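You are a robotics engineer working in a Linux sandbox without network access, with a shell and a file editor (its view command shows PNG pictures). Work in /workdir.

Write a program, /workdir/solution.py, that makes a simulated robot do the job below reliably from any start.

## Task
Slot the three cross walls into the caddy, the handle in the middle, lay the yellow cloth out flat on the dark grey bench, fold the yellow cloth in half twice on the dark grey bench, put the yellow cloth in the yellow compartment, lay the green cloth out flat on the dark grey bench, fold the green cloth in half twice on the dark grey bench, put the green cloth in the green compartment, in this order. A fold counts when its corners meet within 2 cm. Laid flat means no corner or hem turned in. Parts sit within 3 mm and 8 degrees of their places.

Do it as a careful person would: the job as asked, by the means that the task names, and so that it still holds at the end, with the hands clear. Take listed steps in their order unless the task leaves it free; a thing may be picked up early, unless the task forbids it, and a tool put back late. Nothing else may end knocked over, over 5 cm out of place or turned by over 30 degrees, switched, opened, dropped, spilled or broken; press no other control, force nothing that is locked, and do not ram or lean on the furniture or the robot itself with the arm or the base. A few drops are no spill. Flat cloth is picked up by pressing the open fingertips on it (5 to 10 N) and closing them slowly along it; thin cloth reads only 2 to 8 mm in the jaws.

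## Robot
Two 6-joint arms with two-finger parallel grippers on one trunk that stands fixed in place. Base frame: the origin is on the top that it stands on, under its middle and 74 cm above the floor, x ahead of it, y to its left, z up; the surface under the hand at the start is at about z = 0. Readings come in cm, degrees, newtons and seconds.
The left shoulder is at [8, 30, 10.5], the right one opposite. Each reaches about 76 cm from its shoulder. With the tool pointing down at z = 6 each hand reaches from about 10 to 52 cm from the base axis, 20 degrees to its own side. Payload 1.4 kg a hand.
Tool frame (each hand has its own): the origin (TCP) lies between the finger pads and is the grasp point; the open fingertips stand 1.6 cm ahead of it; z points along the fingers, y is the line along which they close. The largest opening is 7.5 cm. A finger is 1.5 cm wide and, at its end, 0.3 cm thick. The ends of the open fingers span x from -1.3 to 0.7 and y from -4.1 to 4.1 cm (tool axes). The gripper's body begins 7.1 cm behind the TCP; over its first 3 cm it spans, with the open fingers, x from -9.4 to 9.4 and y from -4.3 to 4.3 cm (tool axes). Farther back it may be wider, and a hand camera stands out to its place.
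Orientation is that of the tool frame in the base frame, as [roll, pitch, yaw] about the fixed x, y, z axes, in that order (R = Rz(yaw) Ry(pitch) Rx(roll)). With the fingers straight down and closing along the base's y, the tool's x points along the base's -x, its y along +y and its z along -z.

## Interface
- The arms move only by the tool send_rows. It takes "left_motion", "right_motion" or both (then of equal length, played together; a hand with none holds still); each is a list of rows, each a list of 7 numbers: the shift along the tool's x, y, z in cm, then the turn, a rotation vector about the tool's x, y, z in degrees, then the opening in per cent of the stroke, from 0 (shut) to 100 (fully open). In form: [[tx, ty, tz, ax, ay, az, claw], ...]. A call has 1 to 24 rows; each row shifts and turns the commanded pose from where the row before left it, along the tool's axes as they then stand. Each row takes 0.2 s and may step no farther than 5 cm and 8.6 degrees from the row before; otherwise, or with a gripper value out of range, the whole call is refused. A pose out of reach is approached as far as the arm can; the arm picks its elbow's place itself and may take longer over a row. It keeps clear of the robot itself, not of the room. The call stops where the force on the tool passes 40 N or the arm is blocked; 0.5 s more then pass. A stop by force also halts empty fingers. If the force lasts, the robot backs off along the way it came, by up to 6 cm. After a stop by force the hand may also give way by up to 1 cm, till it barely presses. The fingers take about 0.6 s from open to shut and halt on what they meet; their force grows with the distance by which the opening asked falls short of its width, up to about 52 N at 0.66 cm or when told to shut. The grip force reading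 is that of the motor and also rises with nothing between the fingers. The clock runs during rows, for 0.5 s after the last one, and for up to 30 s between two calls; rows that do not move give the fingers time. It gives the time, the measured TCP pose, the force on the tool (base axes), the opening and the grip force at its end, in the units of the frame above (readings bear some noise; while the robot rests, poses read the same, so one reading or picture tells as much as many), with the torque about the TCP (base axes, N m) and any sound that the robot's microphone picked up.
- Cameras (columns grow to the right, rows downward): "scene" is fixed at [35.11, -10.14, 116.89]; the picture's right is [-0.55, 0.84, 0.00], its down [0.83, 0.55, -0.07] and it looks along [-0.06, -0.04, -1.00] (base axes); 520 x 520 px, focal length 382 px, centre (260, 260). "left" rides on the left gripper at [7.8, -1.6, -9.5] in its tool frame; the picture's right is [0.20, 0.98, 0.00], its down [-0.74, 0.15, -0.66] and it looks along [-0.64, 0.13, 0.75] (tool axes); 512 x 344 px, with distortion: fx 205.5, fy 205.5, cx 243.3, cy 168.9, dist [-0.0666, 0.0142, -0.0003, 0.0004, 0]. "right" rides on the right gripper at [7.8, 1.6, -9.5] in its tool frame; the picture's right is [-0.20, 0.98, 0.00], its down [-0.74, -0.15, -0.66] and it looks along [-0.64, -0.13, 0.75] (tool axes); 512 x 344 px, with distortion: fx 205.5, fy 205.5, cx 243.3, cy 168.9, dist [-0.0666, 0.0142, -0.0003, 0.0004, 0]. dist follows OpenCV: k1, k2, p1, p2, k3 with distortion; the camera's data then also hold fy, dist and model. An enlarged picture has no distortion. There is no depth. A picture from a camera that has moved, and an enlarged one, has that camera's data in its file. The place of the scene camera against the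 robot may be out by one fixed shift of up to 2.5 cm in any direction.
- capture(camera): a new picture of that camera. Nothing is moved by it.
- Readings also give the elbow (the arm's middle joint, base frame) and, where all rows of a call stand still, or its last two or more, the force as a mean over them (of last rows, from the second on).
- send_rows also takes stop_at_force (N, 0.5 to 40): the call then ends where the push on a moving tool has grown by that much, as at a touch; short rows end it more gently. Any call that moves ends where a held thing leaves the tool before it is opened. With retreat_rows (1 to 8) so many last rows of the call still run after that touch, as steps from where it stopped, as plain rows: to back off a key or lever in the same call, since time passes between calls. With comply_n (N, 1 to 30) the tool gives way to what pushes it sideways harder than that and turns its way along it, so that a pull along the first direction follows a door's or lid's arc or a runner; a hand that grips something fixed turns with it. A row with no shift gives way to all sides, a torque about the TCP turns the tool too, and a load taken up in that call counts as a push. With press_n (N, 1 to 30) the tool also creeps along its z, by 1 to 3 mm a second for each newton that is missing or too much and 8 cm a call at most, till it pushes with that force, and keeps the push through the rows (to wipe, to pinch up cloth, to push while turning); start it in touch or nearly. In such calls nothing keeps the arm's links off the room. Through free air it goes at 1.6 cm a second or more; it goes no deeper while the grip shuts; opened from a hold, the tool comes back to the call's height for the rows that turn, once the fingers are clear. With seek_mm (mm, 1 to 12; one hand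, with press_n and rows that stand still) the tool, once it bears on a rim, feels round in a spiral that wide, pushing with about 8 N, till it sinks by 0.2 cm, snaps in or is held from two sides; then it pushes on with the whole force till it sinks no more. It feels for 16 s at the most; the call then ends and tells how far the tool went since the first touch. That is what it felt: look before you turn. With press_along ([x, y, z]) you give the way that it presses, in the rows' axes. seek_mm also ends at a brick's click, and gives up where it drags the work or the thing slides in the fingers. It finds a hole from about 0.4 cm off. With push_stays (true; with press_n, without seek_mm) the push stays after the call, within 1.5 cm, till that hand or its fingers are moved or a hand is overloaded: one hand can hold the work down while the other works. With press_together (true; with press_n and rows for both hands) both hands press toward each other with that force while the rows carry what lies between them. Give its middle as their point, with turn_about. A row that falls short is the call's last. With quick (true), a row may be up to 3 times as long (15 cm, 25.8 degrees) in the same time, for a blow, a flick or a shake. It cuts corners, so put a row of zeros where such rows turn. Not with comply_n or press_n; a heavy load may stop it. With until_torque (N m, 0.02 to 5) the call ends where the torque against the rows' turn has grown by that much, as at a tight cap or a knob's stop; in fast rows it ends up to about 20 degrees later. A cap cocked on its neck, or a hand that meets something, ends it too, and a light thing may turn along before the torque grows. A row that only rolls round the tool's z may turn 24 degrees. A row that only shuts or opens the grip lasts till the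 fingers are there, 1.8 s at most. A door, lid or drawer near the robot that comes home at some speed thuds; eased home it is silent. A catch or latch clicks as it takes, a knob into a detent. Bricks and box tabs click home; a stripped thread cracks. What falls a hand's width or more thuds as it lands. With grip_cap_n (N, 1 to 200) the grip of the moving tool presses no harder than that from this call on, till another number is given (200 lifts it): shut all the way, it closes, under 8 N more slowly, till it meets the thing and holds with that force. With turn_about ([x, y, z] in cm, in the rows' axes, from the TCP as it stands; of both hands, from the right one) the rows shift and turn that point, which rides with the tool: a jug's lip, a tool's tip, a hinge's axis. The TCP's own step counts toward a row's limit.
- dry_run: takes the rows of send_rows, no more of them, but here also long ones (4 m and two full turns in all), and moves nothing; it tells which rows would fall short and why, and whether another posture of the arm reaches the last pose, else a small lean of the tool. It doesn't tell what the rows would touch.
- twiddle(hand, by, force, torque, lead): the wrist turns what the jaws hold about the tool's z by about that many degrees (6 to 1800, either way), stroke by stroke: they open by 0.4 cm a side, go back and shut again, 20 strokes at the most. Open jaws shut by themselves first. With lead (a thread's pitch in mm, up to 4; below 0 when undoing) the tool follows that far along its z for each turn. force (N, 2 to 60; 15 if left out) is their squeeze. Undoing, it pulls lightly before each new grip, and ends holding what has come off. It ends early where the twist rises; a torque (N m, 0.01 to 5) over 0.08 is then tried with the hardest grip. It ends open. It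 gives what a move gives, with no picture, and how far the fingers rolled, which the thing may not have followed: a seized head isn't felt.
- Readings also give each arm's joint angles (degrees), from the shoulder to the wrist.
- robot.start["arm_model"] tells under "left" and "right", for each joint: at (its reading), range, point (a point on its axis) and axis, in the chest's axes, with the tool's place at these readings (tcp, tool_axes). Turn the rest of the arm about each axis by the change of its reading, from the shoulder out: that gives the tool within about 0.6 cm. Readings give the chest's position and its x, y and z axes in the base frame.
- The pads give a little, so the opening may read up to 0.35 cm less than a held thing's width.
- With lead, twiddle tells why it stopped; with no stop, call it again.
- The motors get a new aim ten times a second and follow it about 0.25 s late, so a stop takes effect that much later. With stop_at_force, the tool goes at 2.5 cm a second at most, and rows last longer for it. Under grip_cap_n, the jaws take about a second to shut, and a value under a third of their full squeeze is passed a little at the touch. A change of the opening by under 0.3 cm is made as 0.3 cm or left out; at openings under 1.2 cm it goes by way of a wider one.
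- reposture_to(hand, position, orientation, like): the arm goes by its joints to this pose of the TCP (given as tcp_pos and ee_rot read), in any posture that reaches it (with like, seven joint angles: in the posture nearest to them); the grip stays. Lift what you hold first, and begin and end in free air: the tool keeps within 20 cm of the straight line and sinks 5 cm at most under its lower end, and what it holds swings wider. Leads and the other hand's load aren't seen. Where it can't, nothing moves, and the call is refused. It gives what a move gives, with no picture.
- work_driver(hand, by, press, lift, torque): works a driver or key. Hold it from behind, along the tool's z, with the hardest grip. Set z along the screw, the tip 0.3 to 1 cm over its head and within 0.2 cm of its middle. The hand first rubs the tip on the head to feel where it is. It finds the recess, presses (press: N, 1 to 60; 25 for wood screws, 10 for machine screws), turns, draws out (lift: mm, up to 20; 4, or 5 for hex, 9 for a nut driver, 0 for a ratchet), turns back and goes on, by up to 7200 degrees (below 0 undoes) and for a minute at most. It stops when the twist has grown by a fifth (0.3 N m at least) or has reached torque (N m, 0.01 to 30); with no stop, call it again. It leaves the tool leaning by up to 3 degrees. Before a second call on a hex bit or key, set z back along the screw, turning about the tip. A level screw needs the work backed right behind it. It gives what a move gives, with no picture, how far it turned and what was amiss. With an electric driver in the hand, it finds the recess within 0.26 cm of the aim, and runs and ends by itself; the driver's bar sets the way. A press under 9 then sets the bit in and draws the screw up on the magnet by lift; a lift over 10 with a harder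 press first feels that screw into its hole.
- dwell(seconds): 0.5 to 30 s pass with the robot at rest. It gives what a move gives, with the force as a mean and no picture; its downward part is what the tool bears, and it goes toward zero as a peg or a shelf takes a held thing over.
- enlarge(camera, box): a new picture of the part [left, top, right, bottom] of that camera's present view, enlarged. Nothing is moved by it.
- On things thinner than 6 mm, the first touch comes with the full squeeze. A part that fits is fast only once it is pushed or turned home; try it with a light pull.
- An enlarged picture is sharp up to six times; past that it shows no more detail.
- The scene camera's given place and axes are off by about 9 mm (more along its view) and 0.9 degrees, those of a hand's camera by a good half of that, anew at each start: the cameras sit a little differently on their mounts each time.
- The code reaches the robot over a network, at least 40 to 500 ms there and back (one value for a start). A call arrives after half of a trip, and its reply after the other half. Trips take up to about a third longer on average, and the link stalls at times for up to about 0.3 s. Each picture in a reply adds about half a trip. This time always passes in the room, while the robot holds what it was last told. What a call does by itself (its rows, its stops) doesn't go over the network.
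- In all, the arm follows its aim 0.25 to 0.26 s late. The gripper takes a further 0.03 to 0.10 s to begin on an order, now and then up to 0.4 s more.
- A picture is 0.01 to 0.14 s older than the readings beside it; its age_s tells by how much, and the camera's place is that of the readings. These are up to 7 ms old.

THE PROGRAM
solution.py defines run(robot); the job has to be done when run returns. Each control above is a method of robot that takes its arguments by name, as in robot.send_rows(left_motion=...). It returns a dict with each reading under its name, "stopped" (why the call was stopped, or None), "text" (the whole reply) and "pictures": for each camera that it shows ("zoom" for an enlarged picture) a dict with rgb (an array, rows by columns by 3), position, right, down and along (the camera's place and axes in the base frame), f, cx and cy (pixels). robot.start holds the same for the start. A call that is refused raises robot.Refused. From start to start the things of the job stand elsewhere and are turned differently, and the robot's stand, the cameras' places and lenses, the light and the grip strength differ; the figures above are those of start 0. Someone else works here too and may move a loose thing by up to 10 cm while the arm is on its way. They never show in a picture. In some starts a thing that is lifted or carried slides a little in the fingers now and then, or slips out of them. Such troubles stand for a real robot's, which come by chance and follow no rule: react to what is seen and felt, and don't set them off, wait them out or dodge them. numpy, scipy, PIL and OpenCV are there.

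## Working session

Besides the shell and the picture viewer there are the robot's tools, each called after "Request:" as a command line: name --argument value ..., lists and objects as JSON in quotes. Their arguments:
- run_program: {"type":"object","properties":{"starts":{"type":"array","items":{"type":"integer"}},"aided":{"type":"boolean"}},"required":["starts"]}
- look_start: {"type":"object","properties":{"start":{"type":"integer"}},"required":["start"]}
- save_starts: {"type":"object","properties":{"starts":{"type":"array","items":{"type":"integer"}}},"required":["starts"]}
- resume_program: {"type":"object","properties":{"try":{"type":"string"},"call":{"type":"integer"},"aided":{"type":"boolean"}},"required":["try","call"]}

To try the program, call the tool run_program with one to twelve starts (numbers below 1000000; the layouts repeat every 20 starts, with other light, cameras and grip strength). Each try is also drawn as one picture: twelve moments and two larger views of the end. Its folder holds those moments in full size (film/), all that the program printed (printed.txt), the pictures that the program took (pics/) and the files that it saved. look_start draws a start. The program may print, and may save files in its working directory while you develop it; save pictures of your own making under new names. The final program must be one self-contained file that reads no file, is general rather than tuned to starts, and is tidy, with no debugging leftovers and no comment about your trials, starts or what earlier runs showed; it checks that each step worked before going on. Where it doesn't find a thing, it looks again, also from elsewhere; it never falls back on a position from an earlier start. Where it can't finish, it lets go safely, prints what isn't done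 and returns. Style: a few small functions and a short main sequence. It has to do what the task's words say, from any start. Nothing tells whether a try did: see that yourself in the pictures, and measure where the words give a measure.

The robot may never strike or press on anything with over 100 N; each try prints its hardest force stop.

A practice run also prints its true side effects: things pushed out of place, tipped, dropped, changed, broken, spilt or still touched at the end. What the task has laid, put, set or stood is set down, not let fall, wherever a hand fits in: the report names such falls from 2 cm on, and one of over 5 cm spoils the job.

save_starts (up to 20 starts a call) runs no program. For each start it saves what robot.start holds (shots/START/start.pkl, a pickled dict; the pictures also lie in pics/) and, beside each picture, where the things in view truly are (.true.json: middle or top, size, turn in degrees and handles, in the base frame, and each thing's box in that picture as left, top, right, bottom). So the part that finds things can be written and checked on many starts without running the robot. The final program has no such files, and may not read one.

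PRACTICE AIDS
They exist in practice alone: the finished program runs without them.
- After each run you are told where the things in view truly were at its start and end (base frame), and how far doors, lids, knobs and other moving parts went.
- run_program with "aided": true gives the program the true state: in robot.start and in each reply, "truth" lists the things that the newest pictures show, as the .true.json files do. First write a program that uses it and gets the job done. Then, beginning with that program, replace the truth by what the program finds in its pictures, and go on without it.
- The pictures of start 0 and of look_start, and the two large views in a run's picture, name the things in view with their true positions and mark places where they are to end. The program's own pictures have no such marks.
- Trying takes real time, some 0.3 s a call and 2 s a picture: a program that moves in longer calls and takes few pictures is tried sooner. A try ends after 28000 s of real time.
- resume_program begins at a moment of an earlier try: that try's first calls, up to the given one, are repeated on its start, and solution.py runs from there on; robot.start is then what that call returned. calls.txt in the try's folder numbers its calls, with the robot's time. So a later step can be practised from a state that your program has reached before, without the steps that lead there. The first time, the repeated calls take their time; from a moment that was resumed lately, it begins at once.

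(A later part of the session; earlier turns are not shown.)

```bash
cd /workdir; cat src/h_cloth.py
```

```text
# ---------------------------------------------------------------- seeing the cloths

SIDE, CELL = 28.2, .2
DIAGONALS = np.array([[1, 1, 0], [-1, 1, 0], [-1, -1, 0], [1, -1, 0.]])


class Patch(Placed):
    """A cloth's outline, with the rectangle round it. Its x lies as near to `toward` as it can, and across a strip."""

    def __init__(self, grid, mask, toward):
        points = self.points = grid[mask] * [1, 1, 0]
        self.area, self.depths = len(points) * CELL ** 2, CELL * ndimage.distance_transform_edt(mask)[mask]
        middle, size, angle = cv2.minAreaRect(np.float32(points[:, :2]))
        self.strip = max(size) > 1.5 * min(size)
        self.angle = toward + wrap(angle + 90 * (size[0] > size[1]) - toward, 180 if self.strip else 90)
        self.origin, self.axes = at(middle), turn(self.angle * UP)
        local = (points - self.origin) @ self.axes
        self.size = np.ptp(local, axis=0)[:2] + CELL
        reach = local @ DIAGONALS.T
        self.corners = np.array([points[r > r.max() - CELL].mean(0) for r in reach.T]) + CELL / 2 * DIAGONALS @ self.axes.T

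    @property
    def sides(self):
        return np.linalg.norm(self.corners - np.roll(self.corners, 1, 0), axis=1)

    @property
    def bow(self):
        """How far the cloth's middle lies off that of its corners, along x and y: away from a hem that is hollow."""
        return (self.points.mean(0) - self.corners.mean(0)) @ self.axes[:, :2]

    def filled(self, tip, radius):
        """The share of a disc round this point that the cloth covers: a quarter at a corner."""
        return (np.linalg.norm(self.points - tip, axis=1) < radius).sum() * CELL ** 2 / (np.pi * radius ** 2)

    def lies_flat(self, slack=1.):
        """Whether the outline lacks no more than `slack` of a side, and none of its corners is cut off."""
        return (self.area > (SIDE - .6 * slack) ** 2 and self.sides.min() > SIDE - slack
                and max(self.filled(corner, 2.5) for corner in self.corners) < .38)

    def neighbours(self):
        """The two neighbouring tips that look most like corners of the cloth, the left one first as seen from its middle."""
        hull, found = cv2.approxPolyDP(cv2.convexHull(np.float32(self.points[:, :2])), .8, True)[:, 0], []
        for left, right in itertools.permutations(map(at, hull), 2):
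            outward, span = unit(np.cross(left - right, UP)), dist(left, right)
            beyond = ((self.points - left) @ outward > 0).mean()
            blunt = sum(max(self.filled(tip, 5) - .26, 0) for tip in (left, right))
            found.append((blunt + beyond - .2 * outward[0] * self.area / SIDE ** 2 - min(span, SIDE) / 200
                          + max(13 - span, span - 30, 0), len(found), left, right))
        return min(found)[2:]


def cloth_patch(cell, view, colour, toward, least=40):
    """The largest patch of this colour on the bench, or None."""
    grid = ground_grid((-25, -102), (62, 2), CELL, .15)
    mask = view.sample(grid, tints(view)[colour]) > .5
    for body in (cell.caddy, cell.rest):
        mask &= ~within((grid - body.origin) @ body.axes, *(body.high.max(0)[:2] + 1.2)).astype(bool)
    labels, _ = ndimage.label(ndimage.binary_opening(mask, iterations=2))
    sizes = np.bincount(labels.ravel(), minlength=2)[1:]
    if sizes.max() * CELL ** 2 < least:
        return None
    return Patch(grid, ndimage.binary_fill_holes(labels == 1 + sizes.argmax()), toward)


def see_cloth(cell, colour, expected, toward=0.):
    """The cloth from above, with the arms out of the way of the place where it is expected."""
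    for _ in range(4):
        aside = expected[1] < -42
        cell.stand_aside(*((35, -5, 36) if aside else ()))
        view = cell.overhead(None if aside else expected + 24 * DIAGONALS)
        patch = cloth_patch(cell, view, colour, toward) or cloth_patch(cell, cell.overhead(), colour, toward)
        if patch is None:
            expected = at([30, -85 - expected[1]])
        elif (patch.origin[1] < -42) == aside and (aside or dist(patch.origin, expected) < 9):
            note(f'  see {colour} at {patch.origin[:2]} {patch.angle:.1f} size {patch.size} area {patch.area:.0f} bow {patch.bow} sides {patch.sides} fill {A(*[patch.filled(c, 2.5) for c in patch.corners])} {true_cloth(cell, colour, patch)}')  # dev
            keep_patch(view, patch)  # dev
            return patch
        else:
            expected = patch.origin
    raise Trouble(f'the {colour} cloth was not found')


def sight_hem(cell, view, colour, corner, outward, inward, inset, doubt=3.5, whole=True):
    """The point of the hem at `inset` from this corner, as a hand's picture shows it.
    It is taken as expected where it is hidden or, if it has to be seen `whole`, at the picture's edge."""
    expected = corner + inset * inward
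    grid = ground_grid(np.minimum(corner, expected) - doubt - 1, np.maximum(corner, expected) + doubt + 1, .1, .2)
    labels, _ = ndimage.label(ndimage.binary_opening(view.sample(grid, tints(view)[colour]) > .5))
    points = grid[labels == 1 + np.argmax(np.bincount(labels.ravel(), minlength=2)[1:])] * [1, 1, 0]
    if len(points) < 100:
        raise Lost(f'the {colour} cloth is not where it was')
    reach = points @ unit(outward - inward)
    tip = points[reach > reach.max() - .15].mean(0)
    band = points[abs((points - tip) @ inward - inset) < .5]
    found = tip + inset * inward + max((band - tip) @ outward, default=9) * outward
    ring = np.array([p + .5 * heading(a) for p in (tip, found) for a in range(0, 360, 45)])
    hidden = any((body.cast(view.origin, ring - view.origin)[0] < 1).any() for body in (cell.caddy, *cell.screens()))
    im = view.rgb.copy(); [cv2.circle(im, tuple(int(x) for x in view.pixels(p + .2 * UP)), 3, (255, 0, 255), 1) for p in (tip, found)]; keep_image(im, 's')  # dev
    note(f'   hem {(found - expected)[:2]} hidden {hidden} held {view.holds(view.pixels(ring)).all()}')  # dev
    if hidden or whole and not view.holds(view.pixels(ring)).all():
        return expected
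    if dist(tip, corner) > doubt:
        raise Lost(f'a corner of the {colour} cloth is not where it was')
    return found if dist(found, expected) < doubt + inset else expected


# ---------------------------------------------------------------- handling the cloths

PRESS, HELD, GENTLE = 8., .1, 3


def pin(arm, pose, opening=0., force=6.):
    """Hold cloth down with the fingertips."""
    arm.move(*arm.route(*raised(pose, 2), 9, opening))
    arm.move(pose, step=.7)
    bear([arm], force)


def unpin(arm, *stops):
    bear([arm], 0)
    arm.move((at(arm.pose[0], 6),), *stops, step=2.5)


def press(spots, force=PRESS):
    """Bring open fingertips down on the bench at a pose for each arm, till both fingers of each hand bear."""
    drive({arm: [raised(pose, 1.5)] for arm, pose in spots.items()}, step=2)
    settle(*spots, within=.15, tries=2)
    drive({arm: [pose] for arm, pose in spots.items()}, step=.5)
    for arm in spots: log(arm, 'touch')  # dev
    bear(spots, force)
    rolls, last = dict.fromkeys(spots, 1.2), dict.fromkeys(spots, 0.)
    for _ in range(6):
        plans = {}
        for arm in spots:
            (tip, axes), axis = arm.aim, unit(np.cross(UP, arm.aim[1][:, 1]))
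            moment, lack = arm.read('moment') @ axis, force - arm.read('wrist_force')[2]
            log(arm, f'level {moment:.2f} push {arm.push:.1f}')  # dev
            roll = np.sign(moment) * (abs(moment) > .016 * arm.opening and rolls[arm] > .4)
            rolls[arm] /= 2 if roll * last[arm] < 0 else 1
            if roll or lack > 2.5:
                arm.push = min(arm.push + np.clip(lack / 3, 0, 1.5), force + 5)
                plans[arm], last[arm] = [(tip - .03 * UP, turn(roll * rolls[arm] * axis) @ axes)], roll or last[arm]
        if not plans:
            break
        drive(plans)


def pinch(spots, way, opening, force=PRESS, widths=(HELD, 2), stack=0.):
    """Gather cloth between pressed fingertips. Along `way` one finger sweeps while the other pins; with none, both sweep.
    Cloth that reads outside `widths` lacks a layer or has bunched, and is spread out again."""
    press(spots, force)
    aims = {arm: arm.aim for arm in spots}

    def sweep(*stages, speed=.35, **how):
        for _ in range(3):
            try:
                return drive({arm: [(tip + .6 * (opening - max(width, 1)) * way,
                                     turn(np.degrees(stack / max(width, 2) - stack / opening) * np.cross(way, UP)) @ axes, width)
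                                    for width in stages] for arm, (tip, axes) in aims.items()}, step=.5, grip=speed, **how)
            except Slipped:
                for arm in spots:
                    arm.opening = min(arm.opening, arm.width)
                bear(spots, force)
                stages = stages[-1:]

    sweep(*np.linspace(opening, 1.3, 4)[1:])
    sweep(0, speed=STROKE, grip_cap_n=GENTLE)
    sweep(0)
    for arm in spots: log(arm, 'pinched')  # dev
    held = {arm: (at(arm.pose[0], tip[2]), axes) for arm, (tip, axes) in spots.items()}
    taken = all(widths[0] <= arm.width <= widths[1] for arm in spots)
    bear(spots, 0)
    if not taken or min(arm.width for arm in spots) < HELD:
        tr('missed', spots)  # dev
        bear(spots, PRESS / 2)
        sweep(opening, speed=.7)
        bear(spots, 0)
        raise Lost('the fingers did not get all the layers')
    return held


def take_hems(cell, colour, corners, way, inset, depth, **how):
    """Pinch up `depth` of the hem from which `way` leads into the cloth. Each arm has a corner and tool axes that face in from it."""
    inward, opening = {arm: unit(np.cross(axes[:, 1], UP)) for arm, (_, axes) in corners.items()}, depth + .7

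    def over(arm, along, height):
        corner, axes = corners[arm]
        return arm.reaching(corner + along * inward[arm] + height * UP, arm.attitude(corner, axes))

    drive({arm: arm.route(*over(arm, inset - 5, 8), 10, opening) for arm in corners})
    drive({arm: [over(arm, inset - 1.3, 5.5)] for arm in corners})
    hems = {arm: sight_hem(cell, look(arm), colour, corner, -way, inward[arm], inset) for arm, (corner, _) in corners.items()}
    tr('before')  # dev
    held = pinch({arm: (hems[arm] + (depth - opening / 2) * way + (.05 + .6 * axes[:, 2] @ inward[arm]) * UP, axes)
                  for arm, (_, axes) in corners.items()}, way, opening, **how)
    tr('pinched', corners)  # dev
    return held


def haul(plans, **how):
    """Move hands that hold cloth; layers that settle in the fingers stop the robot, which then goes on."""
    for _ in range(4):
        try:
            drive(plans, **how)
            plans = dict.fromkeys(plans, [])
        except Slipped:
            arm, stops = next(iter(plans.items()))
            nearest = int(np.argmin([np.linalg.norm(stop[0] - arm.aim[0]) for stop in stops]))
            plans = {arm: stops[nearest:] for arm, stops in plans.items()}
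        if min(arm.width for arm in plans) < HELD:
            break
        if not any(plans.values()):
            return
    raise Slipped('the cloth is not in the fingers')


def along(spots, way, *steps):
    """Stops for each arm from its pose: so far along `way`, so high, and with the fingertips trailing by so many degrees."""
    return {arm: [(tip + ahead * way + height * UP, turn(tilt * np.cross(UP, way)) @ axes, *opening)
                  for ahead, height, tilt, *opening in steps] for arm, (tip, axes) in spots.items()}


def iron(hems, way):
    """Sweep a finger of each hand out to a pose on the hem, low enough to unroll it, and press it flat."""
    drive(along(hems, way, (-1.5, 1.5, -5), (.2, 1.5, -5)), step=.7)
    drive(along(hems, way, (.8, .6, -5), (.8, .3, -5)), step=.3)
    bear(hems, PRESS)
    send({arm: [arm.row(inverse(arm.base, *arm.command))] * 5 for arm in hems})
    bear(hems, 0)
    drive(along(hems, way, (.8, 4.5, -5)), step=1.5)


def lay_hems(hems, way, depth, tilt=18):
    """Let go of hems that are held low, `depth` short of their poses, and smooth them out to there."""
    drive(along(hems, way, (1 - depth, 1.8, tilt, 3)), grip=.8)
    iron(hems, way)


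def trail(patch, grip, path):
    """How far a cloth turns that is drawn along `path` by the point `grip`, given from its middle."""
    turned = 0.
    for step in np.diff(path, axis=0):
        turned += np.degrees(np.cross(turn(turned * UP) @ grip, step)[2] / (patch.size @ patch.size / 14 + grip @ grip))
    return turned


def drag(arm, path, by=0.):
    """Draw cloth along the path under shut fingertips, which turn by this angle on the way."""
    yaw = bearing(path.mean(0) - arm.base)
    poses = [arm.reaching(p, arm.attitude(p, tool(yaw + turned))) for p, turned in zip(path, np.linspace(-by / 2, by / 2, len(path)))]
    pin(arm, poses[0], force=4)
    arm.move(*poses[1:], step=1.8)
    unpin(arm)


def slide(cell, patch, goal, by):
    """Draw the cloth to the goal, by a point that leads and turns it by this angle on the way."""
    way, by, found = unit(goal - patch.origin), np.clip(by, -55, 55), []
    inner = patch.points[patch.depths > min(3, .7 * patch.depths.max())]
    for grip in np.unique(inner.round(), axis=0) - patch.origin:
        path = np.linspace(patch.origin + grip, goal + turn(by * UP) @ grip, 10)
        if all(19 < dist(p, cell.right.base) < 58 for p in path):
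            found.append((abs(trail(patch, grip, path) - by) - grip @ way + 20 * max(3 - grip @ way, 0), len(found), path))
    if not found:
        raise Trouble('the cloth is out of reach')
    note(f' slide {patch.origin} -> {goal} by {by:.0f} cost {min(found)[0]:.0f} path {min(found)[2][[0, -1], :2].ravel()}')  # dev
    drag(cell.right, min(found)[2], by)


def tug(cell, patch):
    """Draw the slack out of the cloth's shortest side, by its corner that is farther from the arm."""
    side = patch.sides.argmin()
    other, tip = sorted(patch.corners[[side - 1, side]], key=lambda corner: dist(corner, cell.right.base))
    outward = unit(tip - patch.origin)
    note(f' tug {tip}')  # dev
    drag(cell.right, tip - 4 * outward + np.outer([0, 1.6], unit(tip - other) + outward))


def swivel(cell, patch, goal, by):
    """Turn a cloth by this angle and bring it to the goal, under two pressed fingertips."""
    arm, period = cell.right, 180 if patch.strip else 90
    yaw = patch.angle + period * round((bearing(patch.origin - arm.base) - by / 2 - patch.angle) / period)
    arm.move(*arm.route(patch.origin + 3 * UP, tool(yaw), 9, STROKE))
    press({arm: (patch.origin + .1 * UP, tool(yaw))})
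    (start, axes), more = arm.aim, by * 1.04
    arm.move((at([(start[0] + goal[0]) / 2, min(start[1], goal[1])], start[2]), turn(.8 * more * UP) @ axes),
             (at(goal, start[2]), turn(more * UP) @ axes), step=1.2, spin=3)
    log(arm, f'swivelled {by:.0f}')  # dev
    unpin(arm)


def bring(cell, colour, patch, goal, angle, slack=2.):
    """Bring a folded cloth to the goal, with its outline's x at this angle; gives its outline there."""
    for _ in range(6):
        if dist(patch.origin, goal) < slack and abs(patch.angle - angle) < 4 * slack:
            break
        by = (angle - patch.angle) / (1 if abs(angle - patch.angle) < 110 else 2)
        swivel(cell, patch, goal, by)
        patch = see_cloth(cell, colour, goal, patch.angle + .8 * by)
    return patch


# ---------------------------------------------------------------- laying flat, folding and putting away


def spread(cell, colour, patch):
    """Take the cloth by two neighbouring corners, draw it taut, lift it till it hangs and lay it down trailing."""
    arms, (left, right) = cell.arms, patch.neighbours()
    angle, place = bearing(np.cross(left - right, UP)), at([cell.right.base[0] + 37, cell.caddy.origin[1] - 29])
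    note(f' spread {left} {right} angle {angle:.0f}'); DEV['F'] = (place, 0); keep_patch(DEV['view'], patch, [left, right])  # dev
    if abs(angle) > 15 or dist((left + right) / 2, place) > 5:
        by = np.clip(-angle, -100, 100)
        return swivel(cell, patch, place - turn(-angle * UP) @ ((left + right) / 2 - patch.origin), by)

    def line(x, span, lean):
        return {arm: (place + [x, arm.side * span / 2, 0], tool(-90 * arm.side, lean + 5 * arm.side)) for arm in arms}

    corners = {arm: (corner, tool(angle - 90 * arm.side, 30 + 5 * arm.side)) for arm, corner in zip(arms, (left, right))}
    held = take_hems(cell, colour, corners, -heading(angle), 2.2, 3.4 if patch.area > .55 * SIDE ** 2 else 5.2)
    haul(along(held, -X, (0, 4, 0)), step=1.4)
    for span in np.arange(min(dist(*[tip for tip, _ in held.values()]), SIDE - 4) - 1, SIDE - 1, 1.5):
        haul(along(line(-2, span, 30), -X, (0, 8, 0)), step=1.4)
        taut = dist(*[arm.pose[0] for arm in arms])
        note(f'   span {span:.1f} taut {taut:.1f} w {[a.width for a in arms]}')  # dev
        if taut < span - 1:
            break
    haul(along(line(0, taut - .6, 30), -X, (-5, 20, 10), (-9, 30, 18)), step=2)
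    tr('hung', arms); keep_image(cell.overhead().rgb, 'h')  # dev
    haul(along(line(3, taut - .6, 25), -X, (-3, 25.5, 18), (2, 23, 18), (13, 12, 15)), step=1.5)
    haul(along(line(-23.5, taut, 10), -X, (-5.3, 2.5, 12), (-3.3, 1.5, 12)), step=1.)
    lay_hems(line(-23.5, taut, 10), -X, 3.3, 12)
    drive(along(line(-23.5, taut + 6, 10), -X, (-10, 11, 0)), step=2.5)


def work_place(cell):
    """Where the cloths are folded: beside the caddy, in reach of both hands."""
    return at([cell.right.base[0] + 26.5, cell.caddy.origin[1] - 17.5 - SIDE / 2])


def lay_flat(cell, colour):
    """Bring the cloth, flat and square, to the work place. A hollow hem goes to the far side, to end on top of the fold."""
    goal, expected, toward, tugs = work_place(cell), at([25, -62]), 0., 0
    for attempt in range(18):
        patch = see_cloth(cell, colour, expected, toward)
        expected, toward, off = goal, 0., dist(patch.origin, goal)
        by = 90 * (patch.bow[0] > 0) * np.sign(patch.bow[1]) - patch.angle
        try:
            if off > 11:
                if patch.origin[0] < goal[0] - 9 and patch.origin[1] < -36:
                    expected = at([goal[0], patch.origin[1] + 4])
                slide(cell, patch, expected, -patch.angle)
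            elif patch.area > .8 * SIDE ** 2 and not patch.lies_flat(1.5) and tugs < 4:
                tugs += 1
                tug(cell, patch)
            elif not patch.lies_flat(2.3):
                tugs = 0
                spread(cell, colour, patch)
            elif off > 3 + attempt / 10 or abs(by) > 9 + attempt / 3:
                expected, toward, tugs = goal - 28 * Y, -by / 2, 0
                slide(cell, patch, expected, by / 2)
            else:
                return patch
        except (Lost, Stopped) as trouble:
            cell.recover(trouble)
    raise Trouble(f'the {colour} cloth could not be laid flat')


def check_fold(patch, size):
    """The outline of a folded cloth, which is to have this size."""
    if (patch.size > np.add(size, 2.4)).any() or patch.area < .85 * np.prod(size):
        raise Lost('the fold is not even')
    return patch


def fold_once(cell, colour, patch):
    """Pinch up the cloth's middle line at both ends, lift it till the halves hang together, and lay them down.
    Gives the strip, with its x toward the hems."""
    arms, way, opening = cell.arms, -patch.axes[:, 0], 5.
    inward = {arm: -arm.side * patch.axes[:, 1] for arm in arms}
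    sides = dict(zip(arms, (patch.corners[[0, 1]], patch.corners[[3, 2]])))
    spots = {arm: (sides[arm].mean(0), tool(patch.angle - 90, lean)) for arm, lean in zip(arms, (20, 8))}

    def ends(arm, corners):
        view = look(arm)
        return [sight_hem(cell, view, colour, corner, end * way, inward[arm], .3) for corner, end in zip(corners, (-1, 1))]

    drive({arm: arm.route(*raised(spot, 9), 10, opening) for arm, spot in spots.items()})
    for arm in arms:
        spots[arm] = np.mean(ends(arm, sides[arm]), 0) + 1.7 * inward[arm] + .1 * UP, spots[arm][1]
    DEV['F'] = (patch.origin, patch.angle); tr('before')  # dev
    held = pinch(spots, 0 * way, opening, widths=(.155, .3))
    held = {arm: (tip - .3 * inward[arm], axes) for arm, (tip, axes) in held.items()}
    tr('pinched', arms[:1])  # dev
    hang, place = (SIDE - opening) / 2, work_place(cell) + 1.5 * X
    haul(along(held, way, (0, 4, 0), (0, 8, 4), (-3, hang + 1.5, 10)), step=1.4)
    middle = at(np.mean([tip for tip, _ in held.values()], 0))
    held = {arm: carried(pose, (middle, patch.axes), (place, np.eye(3))) for arm, pose in held.items()}
    DEV['F'] = (place, 0)  # dev
    haul(along(held, -X, (-9, hang + 2.7, 12)), step=1.4)
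    tr('hung', arms[:1])  # dev
    haul(along(held, -X, (.5, hang - .6, 16), (4.7, hang - 3, 20), (10.7, 3.2, 20), (13.5, .8, 20)), step=1.2)
    tr('down', arms[:1])  # dev
    drive(along(held, -X, (14.7, 1.2, 20, 3)), grip=.8)
    drive(along({arm: (tip + arm.side * Y, axes) for arm, (tip, axes) in held.items()}, -X, (14.4, 7, 10), (6, 10, 5)), step=2)
    strip = see_cloth(cell, colour, place - 7 * X)
    tr('done')  # dev
    return check_fold(strip, (SIDE / 2, SIDE))


def take_end(cell, colour, strip, inset, depth):
    """Pinch up the strip's right end near its two corners, while the left hand pins the other end."""
    way, inward = -strip.axes[:, 1], -strip.axes[:, 0]
    pin(cell.left, (strip.corners[3] + 2.5 * inward - 2 * way + .1 * UP, tool(bearing(-way), 20)))
    try:
        held = take_hems(cell, colour, {cell.right: (strip.corners[0], tool(bearing(inward), 5))}, way, inset, depth,
                         force=11, widths=(.26, .95), stack=.15)
        haul(along(held, way, (1.7, 3.3, 3)), step=1.4)
        return held[cell.right]
    finally:
        unpin(cell.left)
        cell.stand_aside(right=None)


def fold_twice(cell, colour, patch):
    """Carry the strip's right end over and lay it on the left end, corners on corners."""
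    arm, inset, depth = cell.right, 4., 4.3
    for attempt in itertools.count():
        patch = bring(cell, colour, patch, work_place(cell), -180, 3)
        DEV['F'] = (patch.origin, patch.angle + 90)  # dev
        try:
            start, axes = take_end(cell, colour, patch, inset, depth)
            break
        except (Lost, Stopped) as trouble:
            if attempt == 3:
                raise
            cell.recover(trouble)
            patch = see_cloth(cell, colour, work_place(cell), -180)
    way, inward, corner = -patch.axes[:, 1], -patch.axes[:, 0], patch.corners[3]
    tr('unpinned', [arm])  # dev
    haul(along({arm: (start, axes)}, way, (4.5, 6.3, 5), (7.7, 8.3, 7), (10.4, 9, 9)), step=1.4)
    for doubt, *steps in ((6, (-11, 8.8, 18), (-8.1, 6.9, 18)), (2.5, (-6.2, 4.8, 18), (-4.7, 2.7, 18)), (1.5, (-depth, 1.5, 18))):
        with contextlib.suppress(Lost):
            shift = sight_hem(cell, look(arm), colour, corner, way, inward, .3, doubt, whole=False) - .3 * inward - corner
            corner = corner + (shift if arm.aim[0][2] > 5 else shift @ way * way)  # low down, the fold no longer rolls sideways
        tr(f'sight{doubt}')  # dev
        hem = {arm: (corner + (inset + .15) * inward, axes)}
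        haul(along(hem, way, *steps), step=1.2)
    tr('down', [arm])  # dev
    lay_hems(hem, way, depth)
    edge = {arm: (corner + 1.5 * inward, axes)}
    drive(along(edge, way, (-7, 4.5, 0), (-7, 1.5, 0)), step=1.5)
    iron(edge, way)
    tr('ironed', [arm])  # dev
    arm.move((corner - 10 * way + inward + 11 * UP,), step=2.5)
    packet = see_cloth(cell, colour, patch.origin + 7 * way, bearing(-way))
    tr('done')  # dev
    return check_fold(packet, (SIDE / 2, SIDE / 2))


def blade(yaw, lean):
    """Tool axes with the fingers leaning toward `yaw`, one above the other."""
    return tool(yaw, lean) @ turn(-90 * UP)


def scoop(cell, patch, depth, least):
    """Push the cloth, fold first, onto the left hand's lower finger, and grip all its layers."""
    left, right, wide, gap = *cell.arms, 3.2, 1.7
    way, fold, axes = patch.axes[:, 0], patch.corners[[0, 3]].mean(0), blade(patch.angle + 180, 55)

    def jaws(height, opening):
        return fold + gap * way + height * UP - (opening / 2 + .3) * axes[:, 1], axes, opening

    left.move(*left.route(*jaws(1.5, wide)[:2], 14, wide))
    settle(left, tries=2)
    left.move(jaws(0, wide), step=.4)
    bear([left], 3); log(left, 'down'); tr('before')  # dev
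    pin(right, (fold - 5 * way + .3 * UP, tool(patch.angle, 15)), STROKE, 5)
    right.move((right.aim[0] + (gap + depth) * way,), step=.5); log(right, 'pushed'); tr('under', [left])  # dev
    unpin(right, (fold - 12 * way + 12 * UP,))
    bear([left], 0)
    left.move(jaws(.3, 0), (), grip=1)
    log(left, 'gripped'); tr('pinched', [left])  # dev
    if left.width < least:
        left.move(jaws(.3, wide), (jaws(.3, wide)[0] - 3 * axes[:, 2],), step=1, grip=1)
        raise Lost('the fingers did not get the whole fold')


def draw_in(cell, middle, yaw):
    """Draw the held cloth over the side of the caddy into the compartment round `middle`."""
    arm, way, end = cell.left, heading(yaw + 90), 5.2
    path = [(middle + ahead * way + height * UP, blade(yaw - 90, lean))
            for ahead, height, lean in ((-19, 11, 40), (-12, 13, 30), (end - 7.5, 10, 30), (end - 3.5, 6.5, 30), (end, 2.6, 30))]
    haul({arm: [raised(arm.aim, 3), *path[:3]]}, step=1.4, spin=4)
    DEV['F'] = (middle, yaw + 90)  # dev
    haul({arm: path[3:]}, step=1.2, spin=4)
    tip, axes = arm.aim
    arm.move((tip - .5 * axes[:, 1], axes, 1.8), (tip - .5 * axes[:, 1] - 6 * axes[:, 2],), grip=.8, step=1)
    arm.move((at(arm.aim[0], 13),), step=2)


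def put_in(cell, colour, patch):
    """Turn the cloth's fold toward its compartment and put it in."""
    stage(cell, colour, 'in', p=patch)  # dev
    cell.find_caddy()
    middle, yaw = cell.caddy.point((1 if colour == 'yellow' else -1) * PITCH / 2, 0, 0), wrap(bearing(cell.caddy.axes[:, 0]), 180)
    place = at([cell.right.base[0] + 24, cell.caddy.origin[1] - 31])
    angle = yaw - 270  # turning clockwise draws the top layer toward its corner
    for depth, least in ((3.2, .19), (3.9, .18), (4.6, HELD), (4.6, HELD)):
        patch = bring(cell, colour, patch, place, angle)
        DEV['F'] = (patch.origin, patch.angle)  # dev
        try:
            scoop(cell, patch, depth, least)
            draw_in(cell, middle, yaw)
        except (Lost, Stopped) as trouble:
            cell.recover(trouble)
        cell.stand_aside()
        keep_image(cell.overhead(cell.caddy.corners()).rgb, 'e'); tr('done')  # dev
        patch = cloth_patch(cell, cell.overhead(place + 26 * DIAGONALS), colour, angle, 8)
        if patch is None:
            return
        if patch.area < .2 * SIDE ** 2:
            break
    raise Trouble(f'the {colour} cloth did not go into its compartment')
```

```bash
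cd /workdir; cat src/a_head.py src/b_arm.py src/c_view.py src/i_main.py src/f_cell.py
```

```text
"""Slot the cross walls into the caddy, then fold both cloths twice and put each in its compartment.

Lengths are in cm and angles in degrees, in the robot's base frame.
"""
import contextlib
import copy
import itertools

import cv2
import numpy as np
from scipy import ndimage, optimize
from scipy.spatial.transform import Rotation

X, Y, UP = np.eye(3)


class Trouble(Exception):
    """A step that cannot be done or did not work."""


class Stopped(Trouble):
    """A move that the robot cut short."""


class Lost(Trouble):
    """A thing that is not where it was thought to be."""


class Slipped(Stopped):
    """A held thing left the fingers."""


def unit(v):
    return np.asarray(v, float) / max(np.linalg.norm(v), 1e-9)


def heading(deg):
    return np.array([np.cos(np.radians(deg)), np.sin(np.radians(deg)), 0.])


def bearing(v):
    return np.degrees(np.arctan2(v[1], v[0]))


def wrap(deg, period=360):
    return (deg + period / 2) % period - period / 2


def at(p, z=0.):
    return np.array([p[0], p[1], z], float)


def dist(p, q):
    return float(np.hypot(p[0] - q[0], p[1] - q[1]))


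def turn(vector):
    return Rotation.from_rotvec(vector, degrees=True).as_matrix()


def turn_of(matrix):
    return Rotation.from_matrix(matrix).as_rotvec(degrees=True)


def tool(yaw, lean=0.):
    """Tool axes with the fingers leaning by `lean` toward `yaw`, the camera behind them."""
    c, s = np.cos(np.radians(lean)), np.sin(np.radians(lean))
    ahead = heading(yaw)
    return np.column_stack([-c * ahead - s * UP, np.cross(UP, ahead), s * ahead - c * UP])


ORIGIN = np.zeros(3), np.eye(3)


def carried(pose, start, end):
    """Where a pose (point, axes) gets to when it rides along from pose `start` to pose `end`."""
    twist = end[1] @ start[1].T
    return end[0] + twist @ (pose[0] - start[0]), twist @ pose[1]


def raised(pose, by):
    return pose[0] + by * UP, pose[1]


class Placed:
    """Something with an `origin` and `axes`."""

    @property
    def pose(self):
        return self.origin, self.axes

    def placed(self, origin, axes):
        other = copy.copy(self)
        other.origin, other.axes = np.array(origin, float), axes
        return other

    def carried(self, start, end):
        return self.placed(*carried(self.pose, start, end))


# ---------------------------------------------------------------- arms

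LINKS = np.array([26.4, 25.22, 7.4])
SHOULDER, HAND, HAND_OFFSET, TIP, STROKE, ELBOW_BEND = 2., 16.63, 4.4, 1.6, 7.5, 13.77
JOINT_LOW = np.array([-145, -88, ELBOW_BEND, -88, -88, -118])
JOINT_HIGH = np.array([145, 118, 175, 88, 88, 118])
GIVE = np.array([.41, .41, .41, 3.3, 3.3, 3.3])  # degrees that a joint yields to 1 N cm per degree
SAG = np.array([[0, 0, 0], [.13, .08, .03], [0, .06, .02], [0, 0, .25], [0, 0, 0], [0, 0, 0]])


def link_angles(q):
    return np.radians([q[1], q[1] + q[2] - ELBOW_BEND, q[1] + q[2] + q[3]])


def forward(base, q):
    """The fingertip point and tool axes at these joint angles."""
    angles = link_angles(q)
    wrist = base + (SHOULDER + LINKS @ np.sin(angles)) * heading(q[0]) + LINKS @ np.cos(angles) * UP
    axes = turn(q[0] * UP) @ Rotation.from_euler('YXZ', [q[1] + q[2] + q[3], -q[4], q[5]], degrees=True).as_matrix()
    return wrist + axes @ [HAND_OFFSET, 0, HAND + TIP], axes


def inverse(base, tip, axes):
    """The joint angles for a pose; a point too far away gives a straight elbow."""
    upper, fore, link = LINKS
    z, wrist = axes[:, 2], tip - axes @ [HAND_OFFSET, 0, HAND + TIP] - base
    out = unit(at(wrist))
    pitch = np.arctan2(z @ out, z[2]) % (2 * np.pi)
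    a, b = wrist @ out - SHOULDER - link * np.sin(pitch), wrist[2] - link * np.cos(pitch)
    elbow = np.arccos(np.clip((a * a + b * b - upper ** 2 - fore ** 2) / (2 * upper * fore), -1, 1))
    shoulder = np.arctan2(a, b) - np.arctan2(fore * np.sin(elbow), upper + fore * np.cos(elbow))
    x = np.cos(pitch) * out - np.sin(pitch) * UP
    q = np.degrees([np.arctan2(out[1], out[0]), shoulder, elbow, pitch - shoulder - elbow,
                    np.arcsin(z[1] * out[0] - z[0] * out[1]), np.arctan2(-axes[:, 1] @ x, axes[:, 0] @ x)])
    return q + [0, 0, ELBOW_BEND, -ELBOW_BEND, 0, 0]


def trailing(q, side):
    """How far each joint stays behind its command: by its load, and by its friction in the way it turns."""
    reach = LINKS @ np.sin(link_angles(q))
    return (np.array([.12 * side, -.13 - .006 * reach, -.04, 0, .007 * q[4], .14 * side]),
            np.array([.33, .1 + .029 * reach, .92, .95, .95, .82]))


class Arm:
    """One arm. A pose is (fingertip point, tool axes) as it truly is, once `error` has been measured."""

    def __init__(self, robot, name):
        self.robot, self.name, self.reply = robot, name, robot.start
        self.side = 1 if name == 'left' else -1
        self.base = np.array([6., 30. * self.side, 10.5])
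        self.error = np.zeros(15)  # joint offsets, shift of the base, shift and turn of the camera
        self.opening, self.push = self.width, 0.  # push: the force with which it is to bear down
        self.other = None
        self.eye = View(robot.start['pictures'][name]).carried(self.reading, ORIGIN)
        self.anchor()

    def read(self, what):
        return np.array(self.reply[f'{self.name}_{what}'])

    @property
    def width(self):
        return float(self.read('gripper_width'))

    @property
    def reading(self):
        axes = Rotation.from_euler('xyz', self.read('ee_rot'), degrees=True).as_matrix()
        return self.read('tcp_pos') + TIP * axes[:, 2], axes

    @property
    def pose(self):
        return self.true(self.reading)

    def true(self, reading):
        q = inverse(self.base, *reading)
        return forward(self.base + self.error[6:9], q + self.error[:6] + SAG @ np.sin(link_angles(q)))

    def joints(self, tip, axes):
        """What the joints read at a true pose."""
        q = inverse(self.base + self.error[6:9], tip, axes)
        return q - self.error[:6] - SAG @ np.sin(link_angles(q))

    def margin(self, tip, axes):
        """Degrees left to the nearest joint limit."""
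        q = self.joints(tip, axes)
        return min((q - JOINT_LOW).min(), (JOINT_HIGH - q).min(), q[2] - ELBOW_BEND - 10)

    def anchor(self):
        """Make the commanded pose a known one: the present pose."""
        tip, axes = self.command = self.reading
        self.aim, self.lead, self.push = self.pose, np.zeros(6), 0.
        try:
            self.reply = self.robot.reposture_to(
                hand=self.name, position=(tip - TIP * axes[:, 2]).tolist(),
                orientation=Rotation.from_matrix(axes).as_euler('xyz', degrees=True).tolist())
        except self.robot.Refused:
            pass

    def attitude(self, tip, axes):
        """The tool's lean outward, lean sideways and roll, as seen from the arm's base."""
        local = turn([0, -180, 0]) @ turn(-bearing(tip - self.base) * UP) @ axes
        return Rotation.from_matrix(local).as_euler('YXZ', degrees=True) * [-1, 1, 1]

    def reaching(self, tip, attitude):
        """The pose with this attitude, leant farther out and rolled back where the joints need it."""
        out, side, roll = attitude
        while out < 80:
            axes = turn(bearing(tip - self.base) * UP) @ Rotation.from_euler(
                'YXZ', [180 - out, side, roll], degrees=True).as_matrix()
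            q = self.joints(tip, axes)
            if abs(q[5]) > JOINT_HIGH[5] - 2 and abs(roll) > 1:
                roll -= np.sign(roll)
            elif q[3] > JOINT_HIGH[3] - 2 or q[2] < ELBOW_BEND + 12:
                out += .5
            elif self.margin(tip, axes) > 1.9:
                return tip, axes
            else:
                break
        raise Trouble(f'the {self.name} hand cannot reach {tip.round(1)}')

    def between(self, start, end, count):
        """Poses and openings along the straight line between two stops."""
        a, b = self.attitude(*start[:2]), self.attitude(*end[:2])
        return [(*self.reaching(start[0] + t * (end[0] - start[0]), a + t * (b - a)), start[2] + t * (end[2] - start[2]))
                for t in np.arange(1, count + 1) / count]

    def row(self, q):
        """The row that takes the commanded pose to these joint readings."""
        (p, a), (r, b) = self.command, forward(self.base, np.clip(q, JOINT_LOW + .5, JOINT_HIGH - .5))
        self.command = r, b
        shift = a.T @ (r - TIP * b[:, 2] - p + TIP * a[:, 2])
        return [*shift.round(5).tolist(), *turn_of(a.T @ b).round(5).tolist(), float(np.clip(100 * self.opening / STROKE, 0, 100))]

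    def rows(self, poses):
        """Rows through the poses; each joint is led by its dead band in the way it turns."""
        rows, last = [], self.joints(*self.aim)
        for tip, axes, self.opening in poses:
            q = self.joints(tip, axes)
            load, band = trailing(q, self.side)
            self.lead = self.lead + np.clip(np.clip(self.lead + 8 * (q - last), -band, band) - self.lead, -1, 1)
            rise = np.array([forward(self.base, q + step)[0][2] - forward(self.base, q - step)[0][2] for step in np.eye(6) / 2])
            rows.append(self.row(q + load + self.lead - self.push * GIVE * rise))
            last, self.aim = q, (tip, axes)
        return rows

    def move(self, *stops, **how):
        drive({self: stops}, **how)

    def lift(self):
        """Raise the hand clear of the bench; if the other arm is in the way, draw back from it first."""
        for away in (0, 8):
            self.anchor()
            tip = self.aim[0] + away * (unit(at(self.aim[0] - self.other.base)) + UP / 4)
            with contextlib.suppress(Trouble, self.robot.Refused):
                return self.move((tip,), (at(tip, max(tip[2], 12)),), step=1.5)

    def route(self, tip, axes, height, opening=None):
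        """Stops that lead up to `height`, round the arm's base and down to the pose."""
        start = self.aim[0]
        ends = np.array([[dist(p, self.base), bearing(p - self.base), *self.attitude(p, a)]
                         for p, a in (self.aim, (tip, axes))])
        stops = [(at(start, max(start[2], height)),)]
        for t in np.linspace(0, 1, max(4, int(np.ptp(ends[:, 1]) / 20)))[1:]:
            radius, angle, *attitude = ends[0] + t * (ends[1] - ends[0])
            z = max(height, start[2] + t * (tip[2] - start[2]))
            stops.append((*self.reaching(at(self.base + radius * heading(angle), z), attitude), opening))
        return stops + [(tip, axes)]


def send(rows, grip_cap_n=200, **options):
    """Play rows for one arm or both; a stop leaves the commanded poses unknown, so they are set anew."""
    arms, idle = list(rows), next(iter(rows)).other
    for i in range(0, len(rows[arms[0]]), 24):
        reply = arms[0].robot.send_rows(**{a.name + '_motion': rows[a][i:i + 24] for a in arms}, grip_cap_n=grip_cap_n, **options)
        for arm in arms:
            arm.reply = reply
        if reply['stopped'] or 'out of reach' in reply['text']:
            arrived = not reply['stopped'] and all(len(rows[a]) <= i + 24 and np.linalg.norm(a.pose[0] - a.aim[0]) < 1.5 for a in arms)
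            for arm in arms:
                arm.opening = rows[arm][-1 if arrived else i][6] * STROKE / 100
                arm.anchor()
            if arrived:
                return
            if idle.push:
                idle.reply, force = reply, idle.push
                idle.anchor()
                bear([idle], force)
            why = str(reply['stopped'] or 'a pose was out of reach')
            raise (Slipped if 'left the tool' in why else Stopped)(why)


def drive(plans, step=3.4, spin=6., grip=2.5, **options):
    """Move arms together through stops (tip, axes, opening); None keeps what was before."""
    paths = {arm: [(*arm.aim, arm.opening)] for arm in plans}
    for stops in itertools.zip_longest(*plans.values(), fillvalue=()):
        ends = {arm: tuple(old if new is None else new for old, new in zip(paths[arm][-1], (*stop, None, None, None)))
                for arm, stop in zip(plans, stops)}
        count = 1
        while True:
            legs = {arm: arm.between(paths[arm][-1], ends[arm], count) for arm in plans}
            need = max(max(np.linalg.norm(b[0] - a[0]) / step, np.linalg.norm(turn_of(a[1].T @ b[1])) / spin,
                           abs(b[2] - a[2]) / grip)
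                       for arm in plans for a, b in zip(paths[arm][-1:] + legs[arm], legs[arm]))
            if need <= 1.001 or count > 150:
                break
            count = int(np.ceil(count * need - .001))
        for arm in plans:
            paths[arm] += legs[arm]
    send({arm: arm.rows(paths[arm][1:]) for arm in plans}, **options)


def bear(arms, force):
    """Let the hands, which touch the bench, bear straight down with this force."""
    rows = {arm: [] for arm in arms}
    for arm in arms:
        for arm.push in np.linspace(arm.push, force, 5)[1:]:
            rows[arm] += arm.rows([(*arm.aim, arm.opening)])
    send(rows)


def settle(*arms, within=.15, tries=3):
    """Work the arms, in free air, up to the poses they were aimed at."""
    for _ in range(tries):
        rows = {}
        for arm in arms:
            off, twist = arm.aim[0] - arm.pose[0], turn_of(arm.aim[1] @ arm.pose[1].T)
            if np.linalg.norm(off) < within and np.linalg.norm(twist) < 4 * within:
                continue
            goal, now, start = arm.joints(*arm.aim), arm.joints(*arm.pose), inverse(arm.base, *arm.command)
            load, band = trailing(goal, arm.side)
            lag, way = start - now - load, np.sign(goal - now)
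            arm.lead = np.where(abs(goal - now) > .12, way * np.clip(way * lag, band, 2.2 * band), .5 * lag)
            rows[arm] = [arm.row(start + t * (goal + load + arm.lead - start)) for t in (.5, 1, 1)]
        if not rows:
            return
        send(rows)


# ---------------------------------------------------------------- cameras


class View(Placed):
    """A picture and its camera."""

    def __init__(self, picture):
        self.rgb = np.ascontiguousarray(picture['rgb'], np.uint8)
        self.origin = np.array(picture['position'], float)
        self.axes = Rotation.from_matrix(np.column_stack([picture[k] for k in ('right', 'down', 'along')])).as_matrix()
        self.focal = np.array([picture['f'], picture.get('fy', picture['f'])], float)
        self.centre = np.array([picture['cx'], picture['cy']], float) - .5
        self.lens = np.array(picture.get('dist', np.zeros(5)), float)
        self.size = np.array(self.rgb.shape[1::-1])

    def bend(self, q):
        """Lens distortion of normalised picture points."""
        k1, k2, p1, p2, k3 = self.lens
        x, y = q[..., 0], q[..., 1]
        r = np.minimum(x * x + y * y, 4)
        return np.stack([x * k + 2 * p1 * x * y + p2 * (r + 2 * x * x), y * k + p1 * (r + 2 * y * y) + 2 * p2 * x * y], -1)

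    def pixels(self, points):
        local = (np.asarray(points) - self.origin) @ self.axes
        return self.centre + self.focal * self.bend(local[..., :2] / np.maximum(local[..., 2:], 1e-3))

    def rays(self, pixels):
        goal = q = (np.asarray(pixels) - self.centre) / self.focal
        for _ in range(12):
            q = q + goal - self.bend(q)
        return np.concatenate([q, np.ones_like(q[..., :1])], -1) @ self.axes.T

    def ground(self, pixels, z=0.):
        rays = self.rays(pixels)
        return self.origin + rays * (z - self.origin[2]) / rays[..., 2:]

    def holds(self, pixels, border=1):
        return ((pixels >= border) & (pixels <= self.size - 1 - border)).all(-1)

    def sample(self, points, image=None):
        """The colours (or the values of `image`) seen at a two-dimensional array of points."""
        pixels = np.clip(self.pixels(points), -9, 9999).astype(np.float32)
        return cv2.remap(self.rgb if image is None else image, pixels[..., 0], pixels[..., 1], cv2.INTER_LINEAR)


def true_eye(arm):
    """The hand's camera as it truly sits on the tool."""
    return arm.eye.carried(ORIGIN, (arm.error[9:12], turn(arm.error[12:])))


def reading_of(arm, view):
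    """What the arm read when its camera took this picture."""
    return carried(ORIGIN, arm.eye.pose, view.pose)


def mounted(arm, view):
    """A hand camera's picture, with the camera where it truly was."""
    return view.placed(*true_eye(arm).carried(ORIGIN, arm.true(reading_of(arm, view))).pose)


def capture(robot, camera):
    return View(robot.capture(camera=camera)['pictures'][camera])


def enlarge(robot, camera, view, points):
    """A new picture of the part of `view` that holds the points."""
    pixels = view.pixels(points).reshape(-1, 2)
    half = np.clip((np.ptp(pixels, axis=0) / view.size).max() / 2, 1 / 12, 1 / 2) * view.size
    middle = np.clip((pixels.min(0) + pixels.max(0)) / 2, half, view.size - half)
    box = [int(round(v)) for v in (*(middle - half), *(middle + half))]
    return View(robot.enlarge(camera=camera, box=box)['pictures']['zoom'])


def look(arm, points=None):
    """A new picture from the hand, enlarged round the points."""
    if points is None:
        return mounted(arm, capture(arm.robot, arm.name))
    eye = true_eye(arm).carried(ORIGIN, arm.pose)
    return enlarge(arm.robot, arm.name, eye, points).carried(arm.eye.carried(ORIGIN, arm.reading).pose, eye.pose)


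def viewpoint(arm, points, merit, leans=(10, 25, 40), clear=0.):
    """A pose on the arm's own side from which its camera shows the points, along a line of sight of high `merit`."""
    middle, found = points.mean(0), []
    for radius, angle, height in itertools.product(range(20, 51, 5), range(-110, 111, 10), (11, 18)):
        tip = at(arm.base + radius * heading(angle), height)
        if tip[1] * arm.side < 11 or dist(tip, (0, 0)) < 22 or min(dist(tip, p) for p in points) < clear:
            continue
        for lean, skew in itertools.product(leans, (-50, -25, 0, 25, 50)):
            pose = tip, tool(bearing(middle - tip) + skew, lean)
            view = arm.eye.carried(ORIGIN, pose)
            pixels, way = view.pixels(points), middle - view.origin
            shown = view.holds(pixels, 10) & (pixels[:, 1] < np.clip(abs(pixels[:, 0] - view.centre[0]) + 90, 125, 230))
            if dist(view.origin, arm.base) > 13:
                found.append((shown.mean() + merit(unit(way)) - np.linalg.norm(way) / 100, len(found), pose))
    return next(pose for _, _, pose in sorted(found, reverse=True) if arm.margin(*pose) > 6)


# ---------------------------------------------------------------- the job


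def fold_cloth(cell, colour):
    """Lay a cloth flat and fold it twice; after a fold that failed it is laid flat anew. Gives its outline."""
    for _ in range(4):
        try:
            stage(cell, colour, 'flat')  # dev
            patch = lay_flat(cell, colour)
            stage(cell, colour, 'once', p=patch)  # dev
            strip = fold_once(cell, colour, patch)
            stage(cell, colour, 'twice', p=strip)  # dev
            return fold_twice(cell, colour, strip)
        except (Lost, Stopped) as trouble:
            cell.recover(trouble)
    raise Trouble(f'the {colour} cloth could not be folded')


def stow_cloth(cell, colour):
    put_in(cell, colour, fold_cloth(cell, colour))


STEPS = [('measure the arms and cameras', survey),
         ('find the walls', Cell.find_rest),
         ('slot the handle wall', slot_wall, 0),
         ('slot the far end wall', slot_wall, 1),
         ('slot the near end wall', slot_wall, -1),
         ('move the wall rest aside', park_rest),
         ('fold and put away the yellow cloth', stow_cloth, 'yellow'),
         ('fold and put away the green cloth', stow_cloth, 'green'),
         ('put the wall rest back', return_rest),
         ('draw the hands clear', Cell.stand_aside)]


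def run(robot):
    cell = Cell(robot)
    DEV['cell'] = cell  # dev
    for done, (_, step, *what) in enumerate(STEPS):
        try:
            step(cell, *what)
        except Exception as trouble:
            note('TROUBLE', traceback.format_exc())  # dev
            print(f'Gave up: {trouble}. Not done:', ', '.join(name for name, *_ in STEPS[done:]))
            cell.let_go()
            return
    mark(cell, 'end')  # dev
    print('All done.')


class Cell:
    """The robot and what it knows of the things on the bench."""

    def __init__(self, robot):
        self.robot = robot
        self.arms = self.left, self.right = Arm(robot, 'left'), Arm(robot, 'right')
        self.left.other, self.right.other = self.right, self.left
        self.scene = self.given = View(robot.start['pictures']['scene'])
        self.caddy = self.watched = None  # watched: the caddy as the left camera sees it
        self.rest = self.home = None  # home: the rest where it was first found
        self.waiting, self.slotted = list(PLACES), []  # the walls in the rest and in the caddy

    def overhead(self, points=None):
        """A new picture from the scene camera, enlarged round the points."""
        view = capture(self.robot, 'scene') if points is None else enlarge(self.robot, 'scene', self.scene, points)
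        return view.carried(self.given.pose, self.scene.pose)

    def stand_aside(self, right=-85., left=-5., radius=25.):
        """Draw the hands in toward these bearings from their bases: together, or else one after the other."""
        poses = {arm: arm.reaching(at(arm.base + radius * heading(angle), 14), (5, 0, 0))
                 for arm, angle in zip(self.arms, (left, right)) if angle is not None}
        try:
            drive({arm: arm.route(*pose, 13) for arm, pose in poses.items()})
        except Stopped:
            for arm, pose in poses.items():
                arm.lift()
                arm.move(*arm.route(*pose, 13))

    def slot(self, index, flip=0):
        """The wall for a slot (-1, 0 or 1) at its place."""
        wall = END_WALL if index else HANDLE_WALL
        return wall.placed(self.caddy.point(index * PITCH, 0, .5), self.caddy.axes @ turn((90 + flip) * UP))

    def screens(self):
        """What may hide a thing from a camera."""
        return [hand_of(arm) for arm in self.arms] + [self.slot(index) for index in self.slotted]

    def locate(self, view, body, others=(), shift=1., turn_by=2.5):
        """The thing on the bench where this picture shows it."""
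        found, share = fit(view, body, on_bench(body, shift, turn_by, .25, .4), [*self.screens(), *others])
        note(f'   locate share {share:.2f} moved {found.origin - body.origin} {turn_of(found.axes @ body.axes.T)}')  # dev
        keep(view, [found], self.screens() + list(others))  # dev
        if share < SEEN:
            raise Lost('a part is not where it was')
        return found

    def search(self, what, spot):
        """What `spot` finds in a scene picture, with the arms out of the way here or there."""
        for right, left in ((-65, -5), (-100, 30), (10, -5)):
            self.stand_aside(right, left)
            found = spot(self.overhead())
            if found is not None:
                return found
        raise Trouble(f'{what} was not found')

    def find_caddy(self):
        rough = self.search('the caddy', spot_caddy)
        self.caddy = upright(self.locate(self.overhead(rough.corners()), rough, turn_by=4))

    def find_rest(self):
        around = bearing(self.rest.axes[:, 0]) if self.rest else 0.
        self.rest = self.search('the wall rest', lambda view: spot_rest(view, self.caddy, self.waiting, around))
        self.home = self.home or self.rest

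    def persist(self, step, *what):
        """Do a step; if it fails, lift the hands, look anew where things are and try again."""
        for _ in range(2):
            try:
                return step(self, *what)
            except (Trouble, self.robot.Refused) as trouble:
                note('RETRY', step.__name__, repr(sys.exc_info()[1]))  # dev
                print(f'Trying again: {trouble}.')
                self.lift_hands()
                self.find_caddy()
                self.find_rest()
        return step(self, *what)

    def recover(self, trouble):
        """Free the hands for another try."""
        note('RETRY', repr(trouble))  # dev
        print(f'Trying again: {trouble}.')
        self.let_go()

    def let_go(self):
        """Set down what the hands still hold, open them and lift them."""
        for arm in self.arms:
            arm.anchor()
            if arm.opening == 0 and arm.width > HELD:
                with contextlib.suppress(Trouble, self.robot.Refused):
                    arm.move((at(arm.aim[0], 1.5),), step=1, stop_at_force=10)
            with contextlib.suppress(Trouble, self.robot.Refused):
                arm.move((None, None, max(arm.opening, 3)), grip=1)
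        self.lift_hands()

    def lift_hands(self):
        for arm in self.arms:
            arm.lift()


def survey(cell):
    """Measure, on the caddy, how far the arms and the cameras are off."""
    for attempt in range(3):
        rough = (attempt == 0 and spot_caddy(cell.scene)) or cell.search('the caddy', spot_caddy)
        rough, _ = fit(cell.overhead() if attempt else cell.scene, rough, on_bench(rough, 1.5, 3, 2, .6))
        seen, share = fit(cell.overhead(rough.corners()), rough, on_bench(rough, .4, 1, 1.5, .6))
        sightings = []
        for toward, lean in ((115, 15), (80, 40), (40, 10)):
            drive({arm: arm.route(*viewpoint(arm, seen.edges(6)[0], lambda way: -abs(wrap(bearing(way) + arm.side * toward)) / 60,
                                             [lean]), 13) for arm in cell.arms})
            sightings += [Sighting(arm, capture(cell.robot, arm.name), upright(seen)) for arm in cell.arms]
        cell.caddy, misfits = solve_errors(cell.arms, sightings, upright(seen))
        note(f'survey share {share:.2f} {A(*[s.share for s in sightings])} misfits {A(*misfits)} caddy {cell.caddy.origin} {turn_of(cell.caddy.axes)[2]:.2f}')  # dev
        for arm in cell.arms:
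            arm.aim = arm.pose
            note(f'   {arm.name} {arm.error}')  # dev
        if share > SEEN and sorted(misfits)[-2] < 4:
            cell.scene = cell.scene.carried(seen.pose, cell.caddy.pose)
            return
    raise Trouble('the cameras do not agree on the caddy')
```

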